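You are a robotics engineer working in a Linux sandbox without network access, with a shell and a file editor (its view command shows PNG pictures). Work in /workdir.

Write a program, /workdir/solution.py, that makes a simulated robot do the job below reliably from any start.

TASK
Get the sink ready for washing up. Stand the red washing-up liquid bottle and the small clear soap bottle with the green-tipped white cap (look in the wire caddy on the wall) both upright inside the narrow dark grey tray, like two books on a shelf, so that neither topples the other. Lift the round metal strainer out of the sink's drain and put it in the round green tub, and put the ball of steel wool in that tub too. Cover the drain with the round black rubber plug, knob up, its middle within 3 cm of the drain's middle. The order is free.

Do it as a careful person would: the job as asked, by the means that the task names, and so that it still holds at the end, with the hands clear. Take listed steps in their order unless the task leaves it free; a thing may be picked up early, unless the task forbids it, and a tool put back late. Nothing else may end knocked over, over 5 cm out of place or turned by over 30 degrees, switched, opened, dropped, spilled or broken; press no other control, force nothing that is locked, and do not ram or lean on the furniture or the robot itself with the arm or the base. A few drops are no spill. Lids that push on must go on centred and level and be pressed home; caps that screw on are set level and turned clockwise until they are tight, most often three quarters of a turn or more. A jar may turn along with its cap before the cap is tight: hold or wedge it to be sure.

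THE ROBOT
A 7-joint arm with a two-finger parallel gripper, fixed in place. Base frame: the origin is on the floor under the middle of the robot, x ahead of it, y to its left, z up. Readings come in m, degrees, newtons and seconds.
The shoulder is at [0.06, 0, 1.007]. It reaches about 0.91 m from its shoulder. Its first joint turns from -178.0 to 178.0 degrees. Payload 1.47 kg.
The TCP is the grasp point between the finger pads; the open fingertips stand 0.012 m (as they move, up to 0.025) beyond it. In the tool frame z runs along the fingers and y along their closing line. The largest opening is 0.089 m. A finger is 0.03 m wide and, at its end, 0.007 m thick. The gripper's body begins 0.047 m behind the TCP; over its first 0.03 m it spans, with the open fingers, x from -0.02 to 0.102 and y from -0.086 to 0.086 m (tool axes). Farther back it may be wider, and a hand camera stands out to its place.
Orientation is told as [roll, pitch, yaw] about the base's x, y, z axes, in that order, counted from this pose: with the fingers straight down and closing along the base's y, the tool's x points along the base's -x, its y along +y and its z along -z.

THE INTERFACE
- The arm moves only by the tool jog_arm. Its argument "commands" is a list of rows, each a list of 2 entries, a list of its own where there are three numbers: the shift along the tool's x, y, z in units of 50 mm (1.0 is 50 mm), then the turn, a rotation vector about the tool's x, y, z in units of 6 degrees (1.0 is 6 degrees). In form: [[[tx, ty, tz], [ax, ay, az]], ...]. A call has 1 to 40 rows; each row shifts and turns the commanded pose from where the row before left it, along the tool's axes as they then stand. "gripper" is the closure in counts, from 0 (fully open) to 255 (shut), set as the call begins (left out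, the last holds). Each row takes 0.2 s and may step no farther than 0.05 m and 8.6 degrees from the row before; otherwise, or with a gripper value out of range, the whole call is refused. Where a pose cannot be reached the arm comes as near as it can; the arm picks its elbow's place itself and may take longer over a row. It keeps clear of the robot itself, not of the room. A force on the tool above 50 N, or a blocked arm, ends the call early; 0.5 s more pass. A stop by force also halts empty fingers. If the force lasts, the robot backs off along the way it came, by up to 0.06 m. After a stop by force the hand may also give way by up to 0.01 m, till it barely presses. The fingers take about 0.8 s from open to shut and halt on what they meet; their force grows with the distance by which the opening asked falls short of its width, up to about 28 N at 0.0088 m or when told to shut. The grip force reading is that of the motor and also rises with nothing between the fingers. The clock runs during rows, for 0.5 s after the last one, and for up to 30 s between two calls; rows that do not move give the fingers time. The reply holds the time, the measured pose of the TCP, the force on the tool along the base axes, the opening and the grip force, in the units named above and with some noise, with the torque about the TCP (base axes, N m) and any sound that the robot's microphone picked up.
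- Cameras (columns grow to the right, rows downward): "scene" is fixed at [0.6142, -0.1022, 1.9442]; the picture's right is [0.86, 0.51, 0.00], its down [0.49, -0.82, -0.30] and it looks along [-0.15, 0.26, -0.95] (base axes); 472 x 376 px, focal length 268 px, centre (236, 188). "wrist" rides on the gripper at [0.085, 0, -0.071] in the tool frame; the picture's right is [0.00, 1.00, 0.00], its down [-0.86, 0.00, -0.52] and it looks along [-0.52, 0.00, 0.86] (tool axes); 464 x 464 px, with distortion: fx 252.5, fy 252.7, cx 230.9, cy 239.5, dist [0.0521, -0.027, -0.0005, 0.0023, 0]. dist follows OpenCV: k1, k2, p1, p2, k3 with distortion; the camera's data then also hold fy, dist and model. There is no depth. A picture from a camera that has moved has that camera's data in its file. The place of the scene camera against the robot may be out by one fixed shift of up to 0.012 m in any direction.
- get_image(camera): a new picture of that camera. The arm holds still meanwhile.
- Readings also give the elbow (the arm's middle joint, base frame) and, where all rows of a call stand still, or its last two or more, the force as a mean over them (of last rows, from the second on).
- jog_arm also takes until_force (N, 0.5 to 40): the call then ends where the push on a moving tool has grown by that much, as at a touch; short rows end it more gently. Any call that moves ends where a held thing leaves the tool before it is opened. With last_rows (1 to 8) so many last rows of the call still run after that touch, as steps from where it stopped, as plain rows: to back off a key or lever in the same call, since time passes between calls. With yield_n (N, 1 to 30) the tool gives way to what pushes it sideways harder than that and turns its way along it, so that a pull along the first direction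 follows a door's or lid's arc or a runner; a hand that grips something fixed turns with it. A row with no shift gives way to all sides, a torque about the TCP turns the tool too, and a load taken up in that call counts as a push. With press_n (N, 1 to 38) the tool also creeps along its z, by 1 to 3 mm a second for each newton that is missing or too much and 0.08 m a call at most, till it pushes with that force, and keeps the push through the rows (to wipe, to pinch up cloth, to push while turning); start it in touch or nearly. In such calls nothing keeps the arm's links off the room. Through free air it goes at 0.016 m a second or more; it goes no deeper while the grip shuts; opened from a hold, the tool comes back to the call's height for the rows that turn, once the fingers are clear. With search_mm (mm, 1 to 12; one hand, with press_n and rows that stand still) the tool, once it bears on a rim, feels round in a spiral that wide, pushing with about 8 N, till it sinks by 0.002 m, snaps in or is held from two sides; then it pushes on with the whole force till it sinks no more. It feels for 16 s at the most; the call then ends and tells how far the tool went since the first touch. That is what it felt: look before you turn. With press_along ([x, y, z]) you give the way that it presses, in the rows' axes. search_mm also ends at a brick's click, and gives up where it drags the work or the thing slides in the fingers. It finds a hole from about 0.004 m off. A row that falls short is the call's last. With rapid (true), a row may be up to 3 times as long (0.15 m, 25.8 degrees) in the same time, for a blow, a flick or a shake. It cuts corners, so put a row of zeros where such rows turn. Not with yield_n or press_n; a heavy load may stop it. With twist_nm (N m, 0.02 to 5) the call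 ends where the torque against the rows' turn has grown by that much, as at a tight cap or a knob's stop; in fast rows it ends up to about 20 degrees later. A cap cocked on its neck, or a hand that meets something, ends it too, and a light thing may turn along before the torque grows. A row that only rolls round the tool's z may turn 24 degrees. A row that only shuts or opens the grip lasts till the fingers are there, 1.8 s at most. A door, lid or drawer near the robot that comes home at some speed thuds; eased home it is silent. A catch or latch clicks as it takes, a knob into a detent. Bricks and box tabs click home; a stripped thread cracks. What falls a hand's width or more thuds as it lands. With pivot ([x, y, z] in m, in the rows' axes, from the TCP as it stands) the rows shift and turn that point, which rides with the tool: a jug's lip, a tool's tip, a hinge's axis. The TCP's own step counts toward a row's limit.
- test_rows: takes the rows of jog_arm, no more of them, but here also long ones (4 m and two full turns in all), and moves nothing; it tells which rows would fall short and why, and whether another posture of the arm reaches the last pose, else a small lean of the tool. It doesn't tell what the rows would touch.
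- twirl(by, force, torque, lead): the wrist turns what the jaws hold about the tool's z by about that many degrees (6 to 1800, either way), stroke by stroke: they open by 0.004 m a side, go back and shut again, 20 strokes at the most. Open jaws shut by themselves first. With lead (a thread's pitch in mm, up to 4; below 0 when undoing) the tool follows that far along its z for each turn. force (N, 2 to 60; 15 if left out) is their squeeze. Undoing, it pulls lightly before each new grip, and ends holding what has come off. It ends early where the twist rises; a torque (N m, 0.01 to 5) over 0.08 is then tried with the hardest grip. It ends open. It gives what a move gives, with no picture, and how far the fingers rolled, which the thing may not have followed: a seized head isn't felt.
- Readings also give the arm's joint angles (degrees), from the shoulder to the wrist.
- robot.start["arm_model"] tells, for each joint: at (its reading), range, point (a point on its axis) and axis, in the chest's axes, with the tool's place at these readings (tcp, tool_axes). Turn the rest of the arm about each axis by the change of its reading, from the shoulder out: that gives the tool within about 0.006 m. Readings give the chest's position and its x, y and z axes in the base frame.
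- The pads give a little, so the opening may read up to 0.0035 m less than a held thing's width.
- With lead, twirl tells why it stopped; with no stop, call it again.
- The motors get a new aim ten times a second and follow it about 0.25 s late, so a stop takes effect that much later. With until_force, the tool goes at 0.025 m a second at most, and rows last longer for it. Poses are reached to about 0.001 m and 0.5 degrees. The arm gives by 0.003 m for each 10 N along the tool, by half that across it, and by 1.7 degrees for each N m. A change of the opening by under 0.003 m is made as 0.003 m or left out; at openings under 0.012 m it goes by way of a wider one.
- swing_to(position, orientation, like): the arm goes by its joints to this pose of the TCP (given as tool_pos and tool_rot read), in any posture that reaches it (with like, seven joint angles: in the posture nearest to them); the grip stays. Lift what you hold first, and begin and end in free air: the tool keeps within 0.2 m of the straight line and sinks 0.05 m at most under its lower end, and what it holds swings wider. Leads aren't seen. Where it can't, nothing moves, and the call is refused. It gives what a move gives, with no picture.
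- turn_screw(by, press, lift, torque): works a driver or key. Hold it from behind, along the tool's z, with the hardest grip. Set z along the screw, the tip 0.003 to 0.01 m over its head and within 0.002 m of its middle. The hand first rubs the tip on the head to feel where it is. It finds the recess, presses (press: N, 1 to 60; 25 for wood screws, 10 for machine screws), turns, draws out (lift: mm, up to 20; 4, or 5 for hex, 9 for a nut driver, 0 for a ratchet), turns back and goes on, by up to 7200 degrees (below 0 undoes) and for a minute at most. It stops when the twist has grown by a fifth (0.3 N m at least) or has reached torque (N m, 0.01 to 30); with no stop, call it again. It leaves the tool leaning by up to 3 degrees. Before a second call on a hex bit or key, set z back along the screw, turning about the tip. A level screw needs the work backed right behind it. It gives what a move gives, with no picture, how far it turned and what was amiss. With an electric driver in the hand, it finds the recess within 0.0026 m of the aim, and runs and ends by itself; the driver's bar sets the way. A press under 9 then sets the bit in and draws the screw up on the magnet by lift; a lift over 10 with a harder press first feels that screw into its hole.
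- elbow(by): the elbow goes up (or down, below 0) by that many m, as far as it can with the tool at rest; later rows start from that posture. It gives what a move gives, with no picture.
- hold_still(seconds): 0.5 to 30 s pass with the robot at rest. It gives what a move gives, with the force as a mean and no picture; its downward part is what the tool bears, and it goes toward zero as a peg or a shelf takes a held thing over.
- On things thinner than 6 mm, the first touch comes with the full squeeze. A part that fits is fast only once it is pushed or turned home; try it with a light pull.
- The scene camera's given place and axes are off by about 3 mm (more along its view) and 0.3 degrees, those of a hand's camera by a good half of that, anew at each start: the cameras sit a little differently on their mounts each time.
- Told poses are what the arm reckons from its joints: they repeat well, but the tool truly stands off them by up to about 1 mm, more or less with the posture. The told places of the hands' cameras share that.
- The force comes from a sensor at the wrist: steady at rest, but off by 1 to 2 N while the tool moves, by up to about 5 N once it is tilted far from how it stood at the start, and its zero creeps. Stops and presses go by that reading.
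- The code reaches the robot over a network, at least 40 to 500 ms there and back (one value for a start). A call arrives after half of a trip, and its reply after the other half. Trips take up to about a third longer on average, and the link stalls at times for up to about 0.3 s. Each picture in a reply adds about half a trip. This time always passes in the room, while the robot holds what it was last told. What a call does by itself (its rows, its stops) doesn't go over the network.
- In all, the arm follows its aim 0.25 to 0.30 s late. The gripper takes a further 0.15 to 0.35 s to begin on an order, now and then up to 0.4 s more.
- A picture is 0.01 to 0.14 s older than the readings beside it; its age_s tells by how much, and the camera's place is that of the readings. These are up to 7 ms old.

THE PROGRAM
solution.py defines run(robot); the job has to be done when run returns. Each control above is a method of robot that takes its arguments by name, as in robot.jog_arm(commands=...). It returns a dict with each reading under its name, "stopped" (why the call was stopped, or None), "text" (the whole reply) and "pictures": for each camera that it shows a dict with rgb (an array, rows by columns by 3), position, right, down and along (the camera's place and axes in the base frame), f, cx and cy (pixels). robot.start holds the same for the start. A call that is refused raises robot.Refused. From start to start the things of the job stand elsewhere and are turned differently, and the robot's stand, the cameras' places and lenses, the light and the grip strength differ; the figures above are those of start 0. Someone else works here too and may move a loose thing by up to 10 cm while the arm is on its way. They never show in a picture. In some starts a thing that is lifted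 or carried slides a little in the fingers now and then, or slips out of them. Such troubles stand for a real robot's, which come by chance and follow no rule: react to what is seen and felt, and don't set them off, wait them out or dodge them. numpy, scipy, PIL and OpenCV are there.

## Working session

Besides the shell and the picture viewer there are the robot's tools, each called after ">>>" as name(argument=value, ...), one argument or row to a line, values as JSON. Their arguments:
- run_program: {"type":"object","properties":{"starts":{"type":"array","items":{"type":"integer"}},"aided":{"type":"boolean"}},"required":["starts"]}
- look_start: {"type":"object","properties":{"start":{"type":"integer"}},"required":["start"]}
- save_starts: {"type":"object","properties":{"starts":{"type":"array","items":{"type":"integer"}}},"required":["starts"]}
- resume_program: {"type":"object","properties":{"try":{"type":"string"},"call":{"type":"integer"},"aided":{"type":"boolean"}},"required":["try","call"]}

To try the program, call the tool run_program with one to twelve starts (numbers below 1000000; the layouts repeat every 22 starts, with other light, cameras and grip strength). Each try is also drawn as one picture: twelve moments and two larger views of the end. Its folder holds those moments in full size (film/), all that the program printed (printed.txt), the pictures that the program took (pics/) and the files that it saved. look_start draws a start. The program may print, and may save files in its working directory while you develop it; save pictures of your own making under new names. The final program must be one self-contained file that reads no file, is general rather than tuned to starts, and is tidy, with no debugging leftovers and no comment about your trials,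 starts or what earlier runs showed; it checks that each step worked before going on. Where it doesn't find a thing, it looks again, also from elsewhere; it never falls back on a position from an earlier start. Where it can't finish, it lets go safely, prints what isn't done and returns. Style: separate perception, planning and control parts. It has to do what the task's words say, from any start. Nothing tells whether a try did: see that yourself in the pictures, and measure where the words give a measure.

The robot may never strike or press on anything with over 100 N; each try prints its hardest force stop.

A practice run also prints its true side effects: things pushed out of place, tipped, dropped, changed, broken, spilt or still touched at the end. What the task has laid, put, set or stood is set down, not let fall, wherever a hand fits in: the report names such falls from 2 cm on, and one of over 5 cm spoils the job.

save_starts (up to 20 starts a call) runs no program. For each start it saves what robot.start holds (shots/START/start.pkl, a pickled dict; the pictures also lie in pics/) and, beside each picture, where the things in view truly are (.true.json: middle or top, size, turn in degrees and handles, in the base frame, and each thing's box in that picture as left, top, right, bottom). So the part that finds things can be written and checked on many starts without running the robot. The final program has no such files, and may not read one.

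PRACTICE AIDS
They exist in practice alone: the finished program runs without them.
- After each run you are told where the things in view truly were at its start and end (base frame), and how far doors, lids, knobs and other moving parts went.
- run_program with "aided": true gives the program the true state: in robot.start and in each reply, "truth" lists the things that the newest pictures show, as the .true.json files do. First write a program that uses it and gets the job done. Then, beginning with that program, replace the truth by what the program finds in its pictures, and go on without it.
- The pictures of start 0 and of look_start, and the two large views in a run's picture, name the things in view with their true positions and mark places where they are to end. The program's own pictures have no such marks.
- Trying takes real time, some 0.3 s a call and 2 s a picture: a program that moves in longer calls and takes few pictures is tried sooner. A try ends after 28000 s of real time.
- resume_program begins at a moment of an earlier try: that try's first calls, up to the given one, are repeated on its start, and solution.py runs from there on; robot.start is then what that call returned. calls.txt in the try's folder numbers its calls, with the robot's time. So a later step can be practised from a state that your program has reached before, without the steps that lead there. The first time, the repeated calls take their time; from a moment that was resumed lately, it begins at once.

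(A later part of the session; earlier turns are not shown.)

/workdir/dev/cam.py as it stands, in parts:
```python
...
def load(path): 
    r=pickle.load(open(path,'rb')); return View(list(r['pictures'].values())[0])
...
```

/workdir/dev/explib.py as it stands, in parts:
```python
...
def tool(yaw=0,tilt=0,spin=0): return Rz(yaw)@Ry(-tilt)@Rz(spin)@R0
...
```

View /workdir/view/a.png

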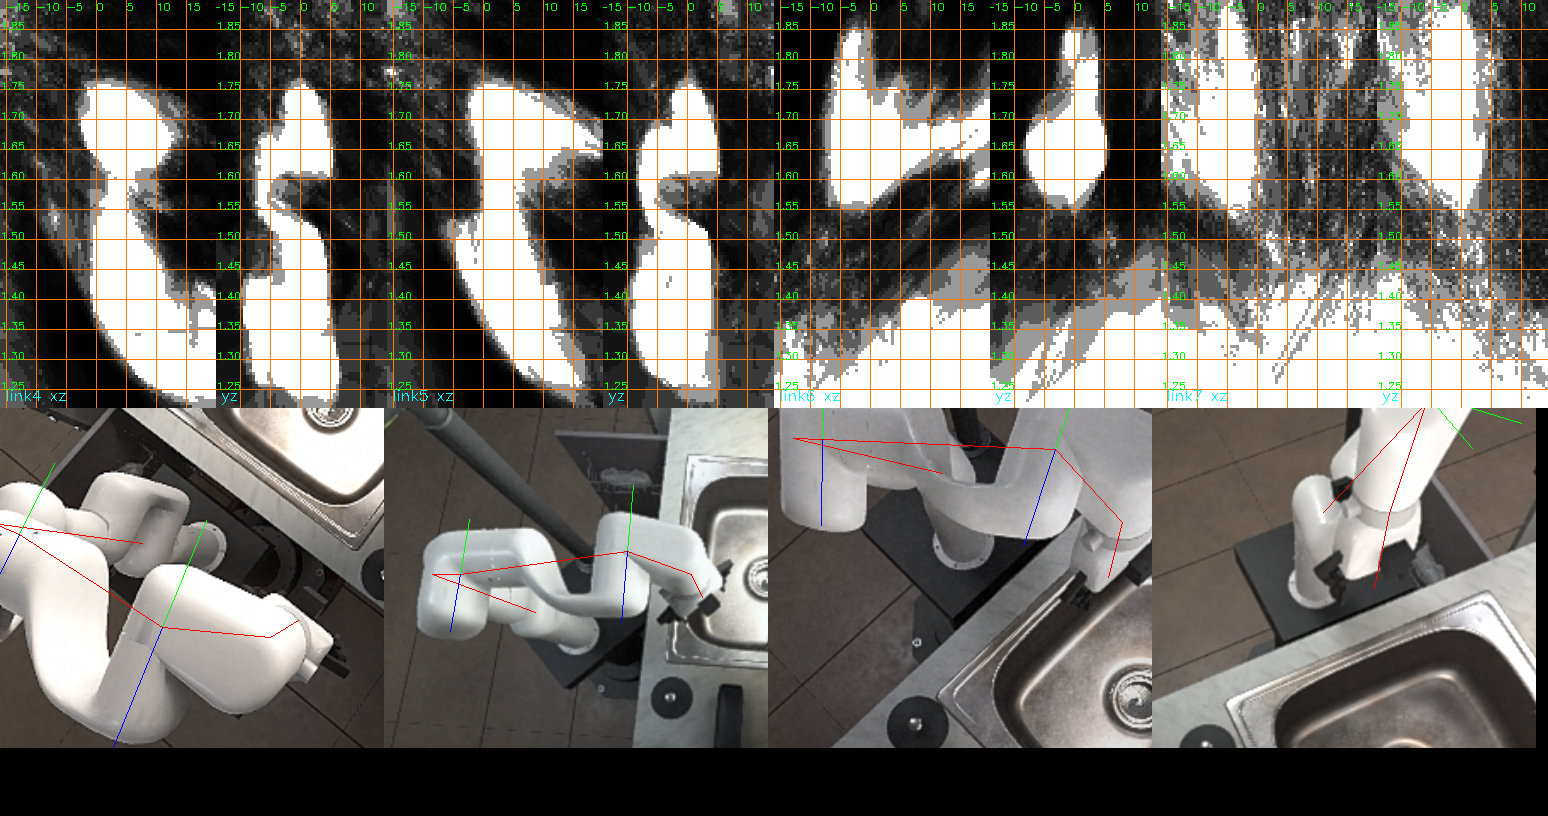

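```bash
mkdir -p /workdir/src && cd /workdir && cat > src/a_model.py <<'E'
"""Gets the sink ready for washing up.

Both bottles are stood in the tray, the steel wool and the strainer go into the tub, and the plug
covers the drain. The file has five parts: what the things and the kitchen measure, perception,
planning, control, and the job that ties them together. Lengths are in m, angles in radians.
"""
from dataclasses import dataclass, field, replace
from itertools import product

import cv2
import numpy as np
from scipy.spatial.transform import Rotation

# ======================================================================================
# Shapes and sizes
# ======================================================================================

UP = np.array([0.0, 0.0, 1.0])
DEG = np.pi / 180

COUNTER_Z = 0.82
BASIN_Z = 0.66
DRAIN_Z = 0.654
STRAINER_SEAT_Z = 0.616
CADDY_Z = 0.943
CADDY_RAIL_Z = 1.003
TRAY_FLOOR_Z = COUNTER_Z + 0.004
TUB_FLOOR_Z = COUNTER_Z + 0.005

# Rectangles (x from, x to, y from, y to) about the drain; x runs to the wall, y along it.
SINK_RIM = (-0.270, 0.198, -0.318, 0.318)
BASIN = (-0.237, 0.160, -0.266, 0.266)
BASIN_FLOOR = (-0.19, 0.11, -0.21, 0.21)
WORKTOP = (-0.333, 0.12, -0.93, -0.28)
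CADDY = (0.165, 0.255, 0.0, 0.25)


def about_z(angle):
    cos, sin = np.cos(angle), np.sin(angle)
    return np.array([[cos, -sin, 0.0], [sin, cos, 0.0], [0.0, 0.0, 1.0]])


def heading(angle):
    return np.array([np.cos(angle), np.sin(angle), 0.0])


def wrap(angle, period=2 * np.pi):
    return (angle + period / 2) % period - period / 2


def unit(vectors):
    return vectors / np.maximum(np.linalg.norm(vectors, axis=-1, keepdims=True), 1e-12)


def at_height(point, z):
    return np.array([point[0], point[1], z])


def apart(a, b):
    """The level distance between two points."""
    return float(np.hypot(a[0] - b[0], a[1] - b[1]))


def within(point, rectangle, margin=0.0):
    x0, x1, y0, y1 = rectangle
    return x0 - margin <= point[0] <= x1 + margin and y0 - margin <= point[1] <= y1 + margin


@dataclass(frozen=True)
class Pose:
    """A place and three axes (the columns of `axes`). A thing's place is the middle of its foot."""
    place: np.ndarray
    axes: np.ndarray = field(default_factory=lambda: np.eye(3))

    @classmethod
    def level(cls, x, y, z, yaw=0.0):
        return cls(np.array([x, y, z], float), about_z(yaw))

    @property
    def yaw(self):
        return float(np.arctan2(self.axes[1, 0], self.axes[0, 0]))

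    @property
    def tilt(self):
        return float(np.arccos(np.clip(self.axes[2, 2], -1, 1)))

    def outer(self, points):
        return np.asarray(points, float) @ self.axes.T + self.place

    def inner(self, points):
        return (np.asarray(points, float) - self.place) @ self.axes

    def shifted(self, by):
        return Pose(self.place + by, self.axes)

    def inverse(self):
        return Pose(-self.place @ self.axes, self.axes.T)

    def __matmul__(self, other):
        return Pose(self.outer(other.place), self.axes @ other.axes)


class Shape:
    """A stack of oval sections (height, half length, half width), told apart by a picture cue."""

    def __init__(self, sections, cue, contrast, squareness=2.0):
        self.sections = np.array(sections, float)
        self.cue, self.contrast = cue, contrast
        self.height = self.sections[-1, 0]
        self.half = self.sections[:, 1:].max(axis=0)
        self.is_round = bool(np.allclose(*self.half))
        turn = np.linspace(0, 2 * np.pi, 48, endpoint=False)
        ring = np.stack([np.cos(turn), np.sin(turn)], axis=1)
        ring /= (np.abs(ring) ** squareness).sum(axis=1, keepdims=True) ** (1 / squareness)
        self.rings = np.array([np.c_[ring * [a, b], np.full(len(ring), z)] for z, a, b in sections])
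        tangent = (np.roll(ring, -1, axis=0) - np.roll(ring, 1, axis=0)) * self.half
        self.normals = unit(np.c_[tangent[:, 1], -tangent[:, 0]])
        self.points = self.rings.reshape(-1, 3)


SHAPES = {
    "tray": Shape([(0.0, 0.106, 0.032), (0.082, 0.112, 0.0335)], "dark", 0.35, squareness=9),
    "tub": Shape([(0.0, 0.064, 0.064), (0.064, 0.076, 0.076)], "green", 0.12),
    "plug": Shape([(0.0, 0.058, 0.058), (0.003, 0.058, 0.058)], "dark", 0.35),
    "wool": Shape([(0.003, 0.015, 0.015), (0.015, 0.025, 0.025), (0.027, 0.015, 0.015)],
                  "wiry", 0.25),
    "strainer": Shape([(0.0, 0.033, 0.033), (0.025, 0.0485, 0.0485)], "ungreen", 0.12),
    "red": Shape([(0.0, 0.036, 0.022), (0.008, 0.039, 0.025), (0.15, 0.039, 0.025),
                  (0.168, 0.034, 0.022), (0.184, 0.016, 0.015)], "red", 0.16, squareness=2.6),
    "soap": Shape([(0.0, 0.033, 0.019), (0.005, 0.035, 0.021), (0.066, 0.035, 0.021),
                   (0.085, 0.019, 0.017)], "grey", 0.05, squareness=2.3),
}
RED_CAP = Shape([(0.187, 0.0155, 0.0155), (0.206, 0.0155, 0.0155)], "white", 0.3)
SOAP_CAP = Shape([(0.088, 0.019, 0.019), (0.1, 0.017, 0.017), (0.113, 0.0115, 0.0115),
                  (0.122, 0.007, 0.007), (0.125, 0.002, 0.002)], "white", 0.3)
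SOAP_TIP = Shape([(0.113, 0.0112, 0.0112), (0.118, 0.0098, 0.0098), (0.122, 0.0068, 0.0068),
                  (0.125, 0.002, 0.002)], "green", 0.15)
CAPS = {"red": RED_CAP, "soap": SOAP_CAP}

FULL_OPENING = 0.089


def fingertip(opening):
    """How far the fingertips stand beyond the TCP; they advance as the grip closes."""
    return 0.025 - 0.012 * (opening / FULL_OPENING) ** 3


E
cat > src/b_perception.py <<'E'
# ======================================================================================
# Perception
# ======================================================================================

def blur(image, sigma):
    return cv2.GaussianBlur(image, (0, 0), sigma)


def lookup(image, pixels):
    """Bilinear values of an image at pixels of any array shape; NaN outside it."""
    flat = np.asarray(pixels, np.float32).reshape(-1, 2)
    rows = -(-len(flat) // 1024)
    grid = np.resize(flat, (max(rows, 1), 1024, 2)) if len(flat) else np.zeros((1, 1, 2), np.float32)
    values = cv2.remap(image, grid, None, cv2.INTER_LINEAR, borderMode=cv2.BORDER_CONSTANT,
                       borderValue=np.nan)
    return values.ravel()[:len(flat)].reshape(np.shape(pixels)[:-1])


class View:
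    """A picture with its camera; parts that the hand or other things cover can be hidden."""

    def __init__(self, picture):
        self.rgb = np.asarray(picture["rgb"], np.float32)
        self.eye = np.array(picture["position"], float)
        self.axes = Rotation.from_matrix(
            np.array([picture["right"], picture["down"], picture["along"]]).T).as_matrix()
        self.focal = np.array([picture["f"], picture.get("fy", picture["f"])], float)
        self.centre = np.array([picture["cx"], picture["cy"]], float)
        self.distortion = np.array(picture.get("dist", np.zeros(5)), float)
        self.hidden = np.zeros(self.rgb.shape[:2], np.uint8)
        self._cues = {}

    def project(self, points):
        seen = (np.asarray(points, float) - self.eye) @ self.axes
        depth = np.maximum(seen[..., 2], 1e-3)
        x, y = seen[..., 0] / depth, seen[..., 1] / depth
        k1, k2, p1, p2, k3 = self.distortion
        r = np.minimum(x * x + y * y, 2.0)
        gain = 1 + r * (k1 + r * (k2 + r * k3))
        xc, yc = np.clip(x, -1.5, 1.5), np.clip(y, -1.5, 1.5)
        bent = np.stack([x * gain + 2 * p1 * xc * yc + p2 * (r + 2 * xc * xc),
                         y * gain + p1 * (r + 2 * yc * yc) + 2 * p2 * xc * yc], axis=-1)
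        return np.clip(bent * self.focal + self.centre, -8000, 8000)

    def ray(self, pixel):
        matrix = np.array([[self.focal[0], 0, self.centre[0]], [0, self.focal[1], self.centre[1]],
                           [0, 0, 1]])
        x, y = cv2.undistortPoints(np.array([[pixel]], float), matrix, self.distortion).ravel()
        return unit(self.axes @ [x, y, 1.0])

    def on_level(self, pixel, z):
        ray = self.ray(pixel)
        return self.eye + ray * (z - self.eye[2]) / min(ray[2], -1e-3)

    def pixel_size(self, point):
        return max(float((point - self.eye) @ self.axes[:, 2]), 0.02) / self.focal[0]

    def hide(self, points, margin=3):
        hull = cv2.convexHull(np.round(self.project(points)).astype(np.int32))
        cv2.fillConvexPoly(self.hidden, hull, 1)
        cv2.polylines(self.hidden, [hull], True, 1, 2 * margin)

    def hide_hand(self, tool, opening):
        gap, tip = opening / 2, fingertip(opening)
        for side in (-1, 1):
            finger = [(gap, tip), (gap + 0.008, tip), (gap, tip - 0.045), (gap + 0.016, tip - 0.045)]
            links = [(gap, tip - 0.035), (gap + 0.022, tip - 0.035), (0.01, -0.055),
                     (gap / 2 + 0.064, -0.048)]
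            for corners, half in ((finger, 0.016), (links, 0.02)):
                self.hide(tool.outer([(x, side * y, z) for y, z in corners for x in (-half, half)]))
        self.hide(tool.outer(list(product((-0.03, 0.023), (-0.05, 0.05), (-0.046, -0.07)))))

    def without(self, points):
        """The same view, with one more body hidden."""
        other = object.__new__(View)
        other.__dict__.update(self.__dict__, hidden=self.hidden.copy())
        other.hide(points, margin=2)
        return other

    def cue(self, name):
        """An image that is high on things of one look, and NaN where the view is hidden."""
        if name not in self._cues:
            self._cues[name] = self._make_cue(name).astype(np.float32)
        return np.where(self.hidden > 0, np.float32(np.nan), self._cues[name])

    def _make_cue(self, name):
        r, g, b = np.moveaxis(blur(self.rgb, 0.6) + 6, -1, 0)
        grey = np.log((r + g + b) / 3)
        if name == "wiry":
            rough = np.sqrt(blur((grey - blur(grey, 2.0)) ** 2, 1.5))
            return 3 * rough - blur(grey, 1.2)
        return {"grey": lambda: grey,
                "dark": lambda: -grey,
                "white": lambda: np.log(np.minimum(np.minimum(r, g), b)),
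                "red": lambda: (r - np.maximum(g, b)) / (r + g),
                "green": lambda: (g - r) / (r + g),
                "ungreen": lambda: (r - g) / (r + g)}[name]()

    def plan(self, name, frame, rectangle, z, step):
        """A cue as seen from straight above on one level, indexed [y, x] in the frame's axes."""
        x, y = np.meshgrid(np.arange(rectangle[0], rectangle[1], step),
                           np.arange(rectangle[2], rectangle[3], step))
        points = frame.outer(np.stack([x, y, np.full_like(x, z - frame.place[2])], axis=-1))
        return lookup(self.cue(name), self.project(points))


@dataclass(frozen=True)
class Sighting:
    pose: Pose
    support: float      # share of the visible outline that lies on a fitting edge
    visible: float      # share of the outline that is in view

    @property
    def merit(self):
        return self.support * min(1.0, 0.4 + self.visible)


def outline(view, shape, pose, count=90):
    """Points of a shape's outline in a view (in the shape's frame) and their outward normals."""
    pixels = view.project(pose.outer(shape.points))
    corners = cv2.convexHull(pixels.astype(np.float32), returnPoints=False).ravel()
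    corners = np.append(corners, corners[0])
    sides = np.diff(pixels[corners], axis=0)
    run = np.concatenate([[0], np.cumsum(np.linalg.norm(sides, axis=1))])
    stations = (np.arange(count) + 0.5) * run[-1] / count
    side = np.clip(np.searchsorted(run, stations) - 1, 0, len(sides) - 1)
    share = (stations - run[side]) / np.maximum(run[side + 1] - run[side], 1e-9)
    a, b = shape.points[corners[side]], shape.points[corners[side + 1]]
    depth_a, depth_b = ((pose.outer(p) - view.eye) @ view.axes[:, 2] for p in (a, b))
    share = share * depth_a / (share * depth_a + (1 - share) * depth_b + 1e-12)
    normals = unit(np.c_[sides[side, 1], -sides[side, 0]])
    inward = np.sum((pixels[corners[side]] - pixels.mean(axis=0)) * normals, axis=1) < 0
    return a + share[:, None] * (b - a), np.where(inward[:, None], -normals, normals)


def nearest_edges(image, pixels, normals, reach, contrast, either_way=False):
    """Along each normal, where the cue falls best: the offsets, the drops, and what is in view."""
    offsets = np.arange(-np.ceil(reach) - 1.5, np.ceil(reach) + 1.75, 0.5)
    profile = lookup(image, pixels[:, None] + offsets[None, :, None] * normals[:, None])
    drop = profile[:, :-6] - profile[:, 6:]
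    drop = np.abs(drop) if either_way else drop
    offsets = offsets[3:-3]
    visible = np.isfinite(drop[:, len(offsets) // 2])
    drop = np.nan_to_num(drop)
    best = np.argmax(np.minimum(drop, 2 * contrast + 0.2 * drop)
                     * (1 - 0.4 * (offsets / offsets[-1]) ** 2), axis=1)
    best = np.clip(best, 1, len(offsets) - 2)
    before, peak, after = (drop[np.arange(len(drop)), best + k] for k in (-1, 0, 1))
    fine = np.clip(0.5 * (before - after) / np.minimum(before - 2 * peak + after, -1e-6), -1, 1)
    return offsets[best] + 0.5 * fine, peak, visible


def nudged(pose, change, pivot):
    """A pose turned about a point of its own by change[3:], then shifted by change[:3]."""
    turn = Rotation.from_rotvec(change[3:]).as_matrix()
    centre = pose.outer(pivot)
    return Pose(centre + turn @ (pose.place - centre) + change[:3], turn @ pose.axes)


STANDING = np.array([0.03, 0.03, 0, 0, 0, 0.5])


def fit_edges(parts, pose, freedom=STANDING, reaches=(0.014, 0.008, 0.004, 0.002, 0.002),
              pivot=(0, 0, 0)):
    """Moves a pose until the model's lines lie on the pictures' edges.

    Each part is (view, cue, contrast, lines, either_way); lines(view, pose) gives points in the
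    model's frame and their normals in the picture. `freedom` holds the expected spread of the
    shift and of the turn; 0 keeps one fixed.
    """
    free = np.flatnonzero(freedom)
    moved = np.zeros(len(free))
    images = [view.cue(cue) for view, cue, *_ in parts]
    support = visible = 0.0
    for reach in reaches:
        slopes, misses, weights, seen, scales = [], [], [], [], []
        for image, (view, _, contrast, lines, either_way) in zip(images, parts):
            points, normals = lines(view, pose)
            pixels = view.project(pose.outer(points))
            span = np.clip(reach / view.pixel_size(pose.outer(points.mean(axis=0))), 2.5, 30)
            miss, drop, in_view = nearest_edges(image, pixels, normals, span, contrast, either_way)
            slopes.append(np.stack([
                np.sum((view.project(nudged(pose, 1e-4 * np.eye(6)[k], pivot).outer(points))
                        - pixels) * normals, axis=1) / 1e-4 for k in free], axis=1))
            misses.append(miss)
            weights.append(np.clip(2 * drop / contrast - 0.7, 0, 1) * in_view)
            seen.append(in_view)
            scales.append(np.full(len(miss), max(0.25 * span, 0.8)))
        slope, miss, weight, seen, scale = map(np.concatenate, (slopes, misses, weights, seen, scales))
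        prior, change = np.diag(9 / freedom[free] ** 2), np.zeros(len(free))
        for _ in range(5):
            trust = weight / (1 + ((miss - slope @ change) / scale) ** 2) ** 2
            change = np.linalg.solve(slope.T @ (slope * trust[:, None]) + prior,
                                     slope.T @ (trust * miss) - prior @ moved)
        moved += change
        step = np.zeros(6)
        step[free] = change
        pose = nudged(pose, step, pivot)
        on_edge = weight * (np.abs(miss - slope @ change) < 1.8)
        support, visible = on_edge.sum() / max(seen.sum(), 1), seen.mean()
    return Sighting(pose, float(support), float(visible))


def shape_parts(views, shape):
    return [(view, shape.cue, shape.contrast, lambda v, p: outline(v, shape, p), False)
            for view in views]


def likely_poses(view, shape, room, rectangle, z, count=3):
    """The best places in a rectangle for a shape that stands at height z, from a coarse search."""
    step, pad = 0.004, 0.3
    area = np.array(rectangle) + [-pad, pad, -pad, pad]
    plan = view.plan(shape.cue, room, area, z, step)
    eye = room.inner(view.eye)
    grid = 0.005 if shape.half[0] < 0.03 else 0.008
    spots = np.stack(np.meshgrid(np.arange(rectangle[0], rectangle[1], grid),
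                                 np.arange(rectangle[2], rectangle[3], grid)), axis=-1).reshape(-1, 2)
    zoom = (eye[2] - z) / np.maximum(eye[2] - z - shape.sections[:, 0], 0.03)
    turns = 1 if shape.is_round else int(np.pi * shape.half[0] / 0.015)
    found = []
    for yaw in np.arange(turns) * np.pi / turns:
        rings = (shape.rings[:, ::2] @ about_z(yaw).T)[..., :2]
        normals = shape.normals[::2] @ about_z(yaw)[:2, :2].T
        shadows = eye[:2] + (spots[:, None, None] + rings - eye[:2]) * zoom[:, None, None]
        outermost = np.argmax(np.sum(shadows * normals, axis=-1), axis=1)
        rim = np.take_along_axis(shadows, outermost[:, None, :, None], axis=1)[:, 0]
        inside, outside = (lookup(plan, (rim + d * normals - area[::2]) / step) for d in (-0.008, 0.008))
        drop = np.clip((inside - outside) / shape.contrast, -1.5, 1.5)
        score = np.nansum(drop, axis=1) / np.maximum(np.isfinite(drop).sum(axis=1), 0.7 * len(normals))
        found += [(score[k], spots[k], yaw) for k in np.argsort(-score)[:60]]
    chosen = []
    for score, spot, yaw in sorted(found, key=lambda item: -item[0]):
        if score > 0.3 and len(chosen) < count and all(apart(spot, s) > 0.025 for s, _ in chosen):
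            chosen.append((spot, yaw))
    return [room @ Pose.level(*spot, z, yaw) for spot, yaw in chosen]


def sink_lines():
    """Points and normals of the sink's rim and the counter's front edge, about the drain."""
    x0, x1, y0, y1 = SINK_RIM
    edges = [((x0, y0), (x0, y1)), ((x1, y0), (x1, 0.1)), ((x0, y0), (x1, y0)), ((x0, y1), (x1, y1)),
             ((WORKTOP[0], -0.6), (WORKTOP[0], 0.4))]
    points, normals = [], []
    for a, b in np.array(edges):
        along = np.linspace(a, b, int(np.linalg.norm(b - a) / 0.012))[1:-1]
        points.append(np.c_[along, np.full(len(along), COUNTER_Z + 0.001)])
        normals.append(np.tile(unit(np.array([(b - a)[1], (a - b)[0], 0])), (len(along), 1)))
    return np.vstack(points), np.vstack(normals)


def fit_room(views, room, reaches):
    points, normals = sink_lines()

    def lines(view, pose):
        tangent = (view.project(pose.outer(points + 0.002 * np.cross(UP, normals)))
                   - view.project(pose.outer(points)))
        return points, unit(np.c_[tangent[:, 1], -tangent[:, 0]])

    return fit_edges([(view, "grey", 0.12, lines, True) for view in views], room, reaches=reaches)


def find_room(view):
    """The kitchen's frame (under the drain, x to the wall), from the sink's edges in one view."""
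    step, area = 0.005, (-0.9, 1.7, -1.5, 1.5)
    plan = view.plan("grey", Pose(np.zeros(3)), area, COUNTER_Z, step)
    gy, gx = np.gradient(blur(plan, 0.8))
    slope = np.nan_to_num(gx + 1j * gy)
    grain = slope ** 2 / (np.abs(slope) ** 2 + 0.03 ** 2)
    spectrum = np.fft.fft2(blur(grain.real, 1.0) + 1j * blur(grain.imag, 1.0))
    points, normals = sink_lines()
    turn = np.linspace(0, 2 * np.pi, 120, endpoint=False)
    ring = np.c_[np.cos(turn), np.sin(turn)]
    ring /= (np.abs(ring) ** 6).sum(axis=1, keepdims=True) ** (1 / 6)
    middle, half = np.reshape(BASIN, (2, 2)).mean(axis=1), np.diff(np.reshape(BASIN, (2, 2))).ravel() / 2
    points = np.vstack([points[:, :2], middle + ring * half])
    normals = np.vstack([normals[:, :2], unit(ring ** 5 / half)])
    found = []
    for yaw in np.arange(-100, 101, 2) * DEG:
        cells = np.round(points @ about_z(yaw)[:2, :2].T / step).astype(int)
        pattern = np.zeros(plan.shape, complex)
        np.add.at(pattern, (cells[:, 1], cells[:, 0]), (normals @ [1, 1j] * np.exp(1j * yaw)) ** 2)
        score = np.fft.ifft2(spectrum * np.conj(np.fft.fft2(pattern))).real / len(points)
        row, column = np.unravel_index(np.argmax(score), score.shape)
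        found.append((score[row, column], area[0] + column * step, area[2] + row * step, yaw))
    _, x, y, yaw = max(found)
    return fit_room([view], Pose.level(x, y, 0, yaw), (0.01, 0.006, 0.004))


E
cat > dev/common.py <<'E'
import sys,glob,pickle,json,time
import numpy as np, cv2
np.set_printoptions(suppress=True,precision=4,linewidth=160)
def load_src(parts='abcde'):
    import types
    m=types.ModuleType('sol'); sys.modules['sol']=m
    for f in sorted(glob.glob('/workdir/src/*.py')):
        if f.split('/')[-1][0] in parts: exec(compile(open(f).read(),f,'exec'),m.__dict__)
    return m
NAMES={'washing-up liquid bottle':'red','dish soap bottle':'soap','drain strainer':'strainer','small plastic tub':'tub','steel scourer':'wool','sink plug':'plug','door tray':'tray','plug hole':'drain'}
def truth_of(S,things):
    out={}
    for t in things:
        if t['name'] in NAMES:
            n=NAMES[t['name']]; c=t.get('centre',t.get('top')); z=t['foot_top_z'][0] if 'foot_top_z' in t else (0.82 if n=='tray' else 0)
            out[n]=S.Pose.level(c[0],c[1],z,np.radians(t['yaw']+(90 if n=='drain' else 0)))
    return out
def start(S,s):
    d=pickle.load(open(f'/workdir/shots/{s}/start.pkl','rb'))
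    return d,truth_of(S,json.load(open(f'/workdir/shots/{s}/pics/000_scene.true.json'))['things'])
def tile(ims,cols):
    h=max(i.shape[0] for i in ims); w=max(i.shape[1] for i in ims)
    ims=[cv2.copyMakeBorder(i,0,h-i.shape[0],0,w-i.shape[1],0) for i in ims]
    while len(ims)%cols: ims.append(ims[0]*0)
    return np.vstack([np.hstack(ims[i:i+cols]) for i in range(0,len(ims),cols)])
E
cat > dev/t4.py <<'E'
from common import *
S=load_src('ab')
for s in range(40):
    d,T=start(S,s); v=S.View(d['pictures']['scene']); t0=time.time()
    r=S.find_room(v); e=T['drain'].inner(r.pose.place)*1000
    line='%2d room %4.0f %4.0f %4.1f s%.2f|'%(s,e[0],e[1],np.degrees(r.pose.yaw-T['drain'].yaw),r.support)
    t1=time.time()
    for n in ['tray','tub','plug','red','wool']:
        sh=S.SHAPES[n]
        c=[S.fit_edges(S.shape_parts([v],sh),p) for p in S.likely_poses(v,sh,r.pose,S.WORKTOP,0.82)]
        c.sort(key=lambda x:-x.merit)
        if not c: line+=' %s NONE'%n; continue
        line+=' %s %3.0f %s%.2f/%.2f'%(n,1000*S.apart(c[0].pose.place,T[n].place),'' if sh.is_round else '%3.0fd '%np.degrees(S.wrap(c[0].pose.yaw-T[n].yaw,np.pi)),c[0].merit,max([x.merit for x in c if S.apart(x.pose.place,c[0].pose.place)>0.02]+[0]))
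    print(line,'%.1f %.1f'%(t1-t0,time.time()-t1))
E
cd dev; python3 t4.py
```

```text
 0 room   -3   20  0.1 s0.90| tray   9  -1d 0.96/0.74 tub  11 1.00/0.00 plug  11 0.99/0.33 red  10  -1d 1.00/0.25 wool  12 1.00/0.69 0.9 0.7
 1 room  -16   12  0.4 s0.92| tray  14   1d 1.00/0.50 tub   9 1.00/0.00 plug  14 1.00/0.45 red  13  -3d 0.91/0.28 wool 337 1.00/0.84 0.8 0.7
 2 room    2   21 -0.1 s0.80| tray  11  -0d 1.00/0.43 tub  12 1.00/0.16 plug  12 1.00/0.36 red  11  -4d 0.88/0.29 wool  14 1.00/0.59 0.8 0.7
 3 room   -1    5  0.2 s0.96| tray   5   1d 0.73/0.71 tub   5 1.00/0.00 plug   6 1.00/0.49 red   7   1d 0.91/0.48 wool 354 1.00/0.93 0.7 0.7
 4 room    4   13  0.4 s0.88| tray   9  -1d 0.98/0.30 tub  10 1.00/0.00 plug   8 1.00/0.38 red   7  -0d 1.00/0.29 wool  12 1.00/0.53 0.8 0.7
 5 room  -16    2  0.6 s0.87| tray  12   1d 0.70/0.42 tub   9 1.00/0.00 plug  11 1.00/0.49 red  20  -4d 0.56/0.33 wool 406 1.00/1.00 0.8 0.7
 6 room  -15   -2  0.3 s0.86| tray  19   5d 0.55/0.44 tub   9 0.74/0.37 plug  14 1.00/0.42 red  14  -9d 0.61/0.41 wool  12 0.92/0.53 0.8 0.7
 7 room   -9   10 -0.1 s0.84| tray   8   0d 0.90/0.51 tub   4 1.00/0.00 plug   8 1.00/0.36 red   4 -11d 0.55/0.53 wool   7 1.00/0.77 0.7 0.6
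 8 room   -5    1  0.0 s0.79| tray   8   0d 1.00/0.43 tub   6 0.93/0.00 plug   7 1.00/0.38 red  12   7d 0.83/0.39 wool   9 1.00/0.53 0.7 0.7
 9 room    3   12  0.3 s0.80| tray   6   0d 0.70/0.39 tub   7 1.00/0.16 plug   6 1.00/0.52 red   3 -10d 0.79/0.27 wool   7 1.00/0.78 0.7 0.7
10 room  -12    3 -0.1 s0.80| tray  11   0d 0.92/0.82 tub  11 1.00/0.20 plug  15 0.84/0.36 red  19  17d 0.75/0.63 wool  13 0.99/0.67 0.8 0.7
11 room  -14   -5  0.3 s0.79| tray  12   0d 0.93/0.64 tub  10 1.00/0.00 plug  12 1.00/0.35 red  12   0d 0.87/0.32 wool  12 1.00/0.53 0.7 0.7
12 room  -11   -8 -0.0 s0.84| tray  18  -5d 0.49/0.47 tub  10 0.78/0.00 plug  13 1.00/0.40 red  16   5d 0.81/0.54 wool  12 0.97/0.73 0.7 0.7
13 room  -14    6  0.3 s0.72| tray  13  -0d 0.90/0.53 tub  11 1.00/0.00 plug  16 0.90/0.37 red  17 -15d 0.82/0.42 wool  12 1.00/0.60 0.7 0.7
14 room   -6   -1  0.3 s0.77| tray   3  -0d 0.97/0.62 tub   3 0.79/0.00 plug   5 1.00/0.33 red   5   5d 0.87/0.43 wool   4 0.93/0.65 0.7 0.6
15 room  -19   16  0.3 s0.95| tray  15   1d 0.68/0.51 tub  13 1.00/0.00 plug  18 1.00/0.49 red  17  -8d 0.53/0.36 wool  15 0.89/0.68 0.7 0.6
16 room   -0   -9  0.1 s0.84| tray  22  -2d 0.64/0.50 tub   7 0.81/0.09 plug   8 1.00/0.57 red  10  -4d 0.86/0.56 wool   8 1.00/0.90 0.7 0.7
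17 room    5    9  0.3 s0.87| tray   6   0d 0.67/0.43 tub   7 1.00/0.00 plug   8 1.00/0.39 red  10  -3d 0.92/0.28 wool   9 1.00/0.70 0.7 0.7
18 room  -14  -10 -0.5 s0.76| tray  21   2d 0.90/0.48 tub  20 0.79/0.00 plug  19 1.00/0.34 red  24  -3d 0.82/0.52 wool  21 1.00/0.75 0.7 0.6
19 room  -11   10  0.4 s0.86| tray  13   1d 0.73/0.47 tub  14 0.74/0.41 plug  14 1.00/0.44 red  13  -7d 0.86/0.40 wool  14 1.00/0.86 0.8 0.7
20 room    5   11  0.0 s0.78| tray   5   0d 1.00/0.66 tub   6 1.00/0.17 plug   7 1.00/0.40 red   3   6d 0.85/0.36 wool   6 1.00/0.56 0.7 0.7
21 room   15   21 -0.1 s0.79| tray  19  -0d 0.81/0.60 tub  18 1.00/0.00 plug  21 1.00/0.37 red  23 -27d 0.59/0.29 wool  20 1.00/0.63 0.7 0.7
22 room   -7   -0  0.1 s0.92| tray  11   0d 1.00/0.81 tub  12 1.00/0.00 plug   9 0.94/0.39 red  11  -6d 0.65/0.23 wool  10 0.86/0.61 0.7 0.7
23 room   -5   -1 -0.0 s0.87| tray   6   1d 0.68/0.41 tub   5 0.75/0.00 plug   7 1.00/0.38 red   8  -2d 0.72/0.36 wool   5 1.00/0.70 0.8 0.7
24 room    5    5  0.3 s0.86| tray   4   3d 0.78/0.31 tub   9 0.85/0.17 plug   7 1.00/0.32 red   6  -6d 0.78/0.38 wool   7 0.98/0.81 0.7 0.7
25 room  -18   22  0.4 s0.93| tray  17   1d 1.00/0.73 tub  16 0.91/0.24 plug  18 1.00/0.44 red  17   9d 0.85/0.41 wool  17 1.00/0.92 0.7 0.7
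26 room   -0  -16 -0.2 s0.86| tray  15  -0d 0.83/0.55 tub  14 1.00/0.00 plug  12 1.00/0.47 red  14   1d 1.00/0.65 wool  14 1.00/0.40 0.8 0.7
27 room   12   -1 -0.2 s0.91| tray   7   0d 0.66/0.45 tub  10 0.64/0.44 plug  10 1.00/0.68 red   9   1d 0.81/0.47 wool  10 0.99/0.76 0.8 0.7
28 room  -14   14  0.4 s0.93| tray   9   0d 0.86/0.53 tub   7 1.00/0.00 plug  11 1.00/0.37 red  13  -8d 0.61/0.39 wool  11 1.00/0.57 0.8 0.7
29 room   -4   18  0.3 s0.83| tray  17   0d 0.72/0.40 tub  17 1.00/0.18 plug  18 1.00/0.45 red  16  -5d 0.71/0.35 wool  19 1.00/0.81 0.8 0.7
30 room   11   20  0.1 s0.79| tray  14   0d 0.99/0.79 tub  19 1.00/0.17 plug  17 1.00/0.43 red  15  -3d 0.82/0.47 wool  19 0.89/0.52 0.8 0.7
31 room    1    1  0.1 s0.86| tray   9   1d 1.00/0.59 tub  15 0.83/0.00 plug   7 0.90/0.45 red   9   7d 0.85/0.20 wool   8 1.00/0.50 0.9 0.8
32 room   -5    9 -0.1 s0.81| tray   5   1d 0.94/0.45 tub   5 1.00/0.17 plug   5 0.82/0.50 red   7  19d 0.73/0.44 wool   5 1.00/1.00 0.9 0.7
33 room   -4    1 -0.2 s0.88| tray  15  -0d 0.78/0.36 tub   7 0.77/0.00 plug   8 1.00/0.37 red   7   1d 0.88/0.22 wool   8 1.00/0.67 0.8 0.7
34 room  -13   24  0.2 s0.84| tray  15  -1d 0.59/0.41 tub  16 1.00/0.00 plug  17 1.00/0.53 red  17   9d 0.90/0.25 wool  18 1.00/0.93 0.8 0.7
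35 room    1   -3 -0.1 s0.92| tray   3   2d 0.80/0.35 tub   2 0.81/0.22 plug   1 1.00/0.42 red   5  -6d 0.83/0.49 wool   3 1.00/0.64 0.8 0.7
36 room    0   21  0.1 s0.84| tray  10  -1d 0.89/0.73 tub  13 1.00/0.00 plug  15 1.00/0.43 red  38  -7d 0.52/0.50 wool  14 0.92/0.67 0.8 0.7
37 room  -10   -6 -0.1 s0.80| tray  11   0d 1.00/0.50 tub  10 1.00/0.00 plug  11 1.00/0.40 red  38  25d 0.56/0.52 wool  10 1.00/1.00 0.7 0.7
38 room   -8   14  0.2 s0.83| tray   8  -0d 0.57/0.31 tub   6 0.81/0.00 plug   7 0.99/0.41 red   6  -1d 0.87/0.31 wool   4 1.00/0.58 0.8 0.7
39 room    2    5  0.1 s0.72| tray   6  -0d 0.62/0.50 tub   5 1.00/0.17 plug   4 0.67/0.45 red   8  -5d 0.88/0.46 wool   8 1.00/0.88 0.7 0.7
```

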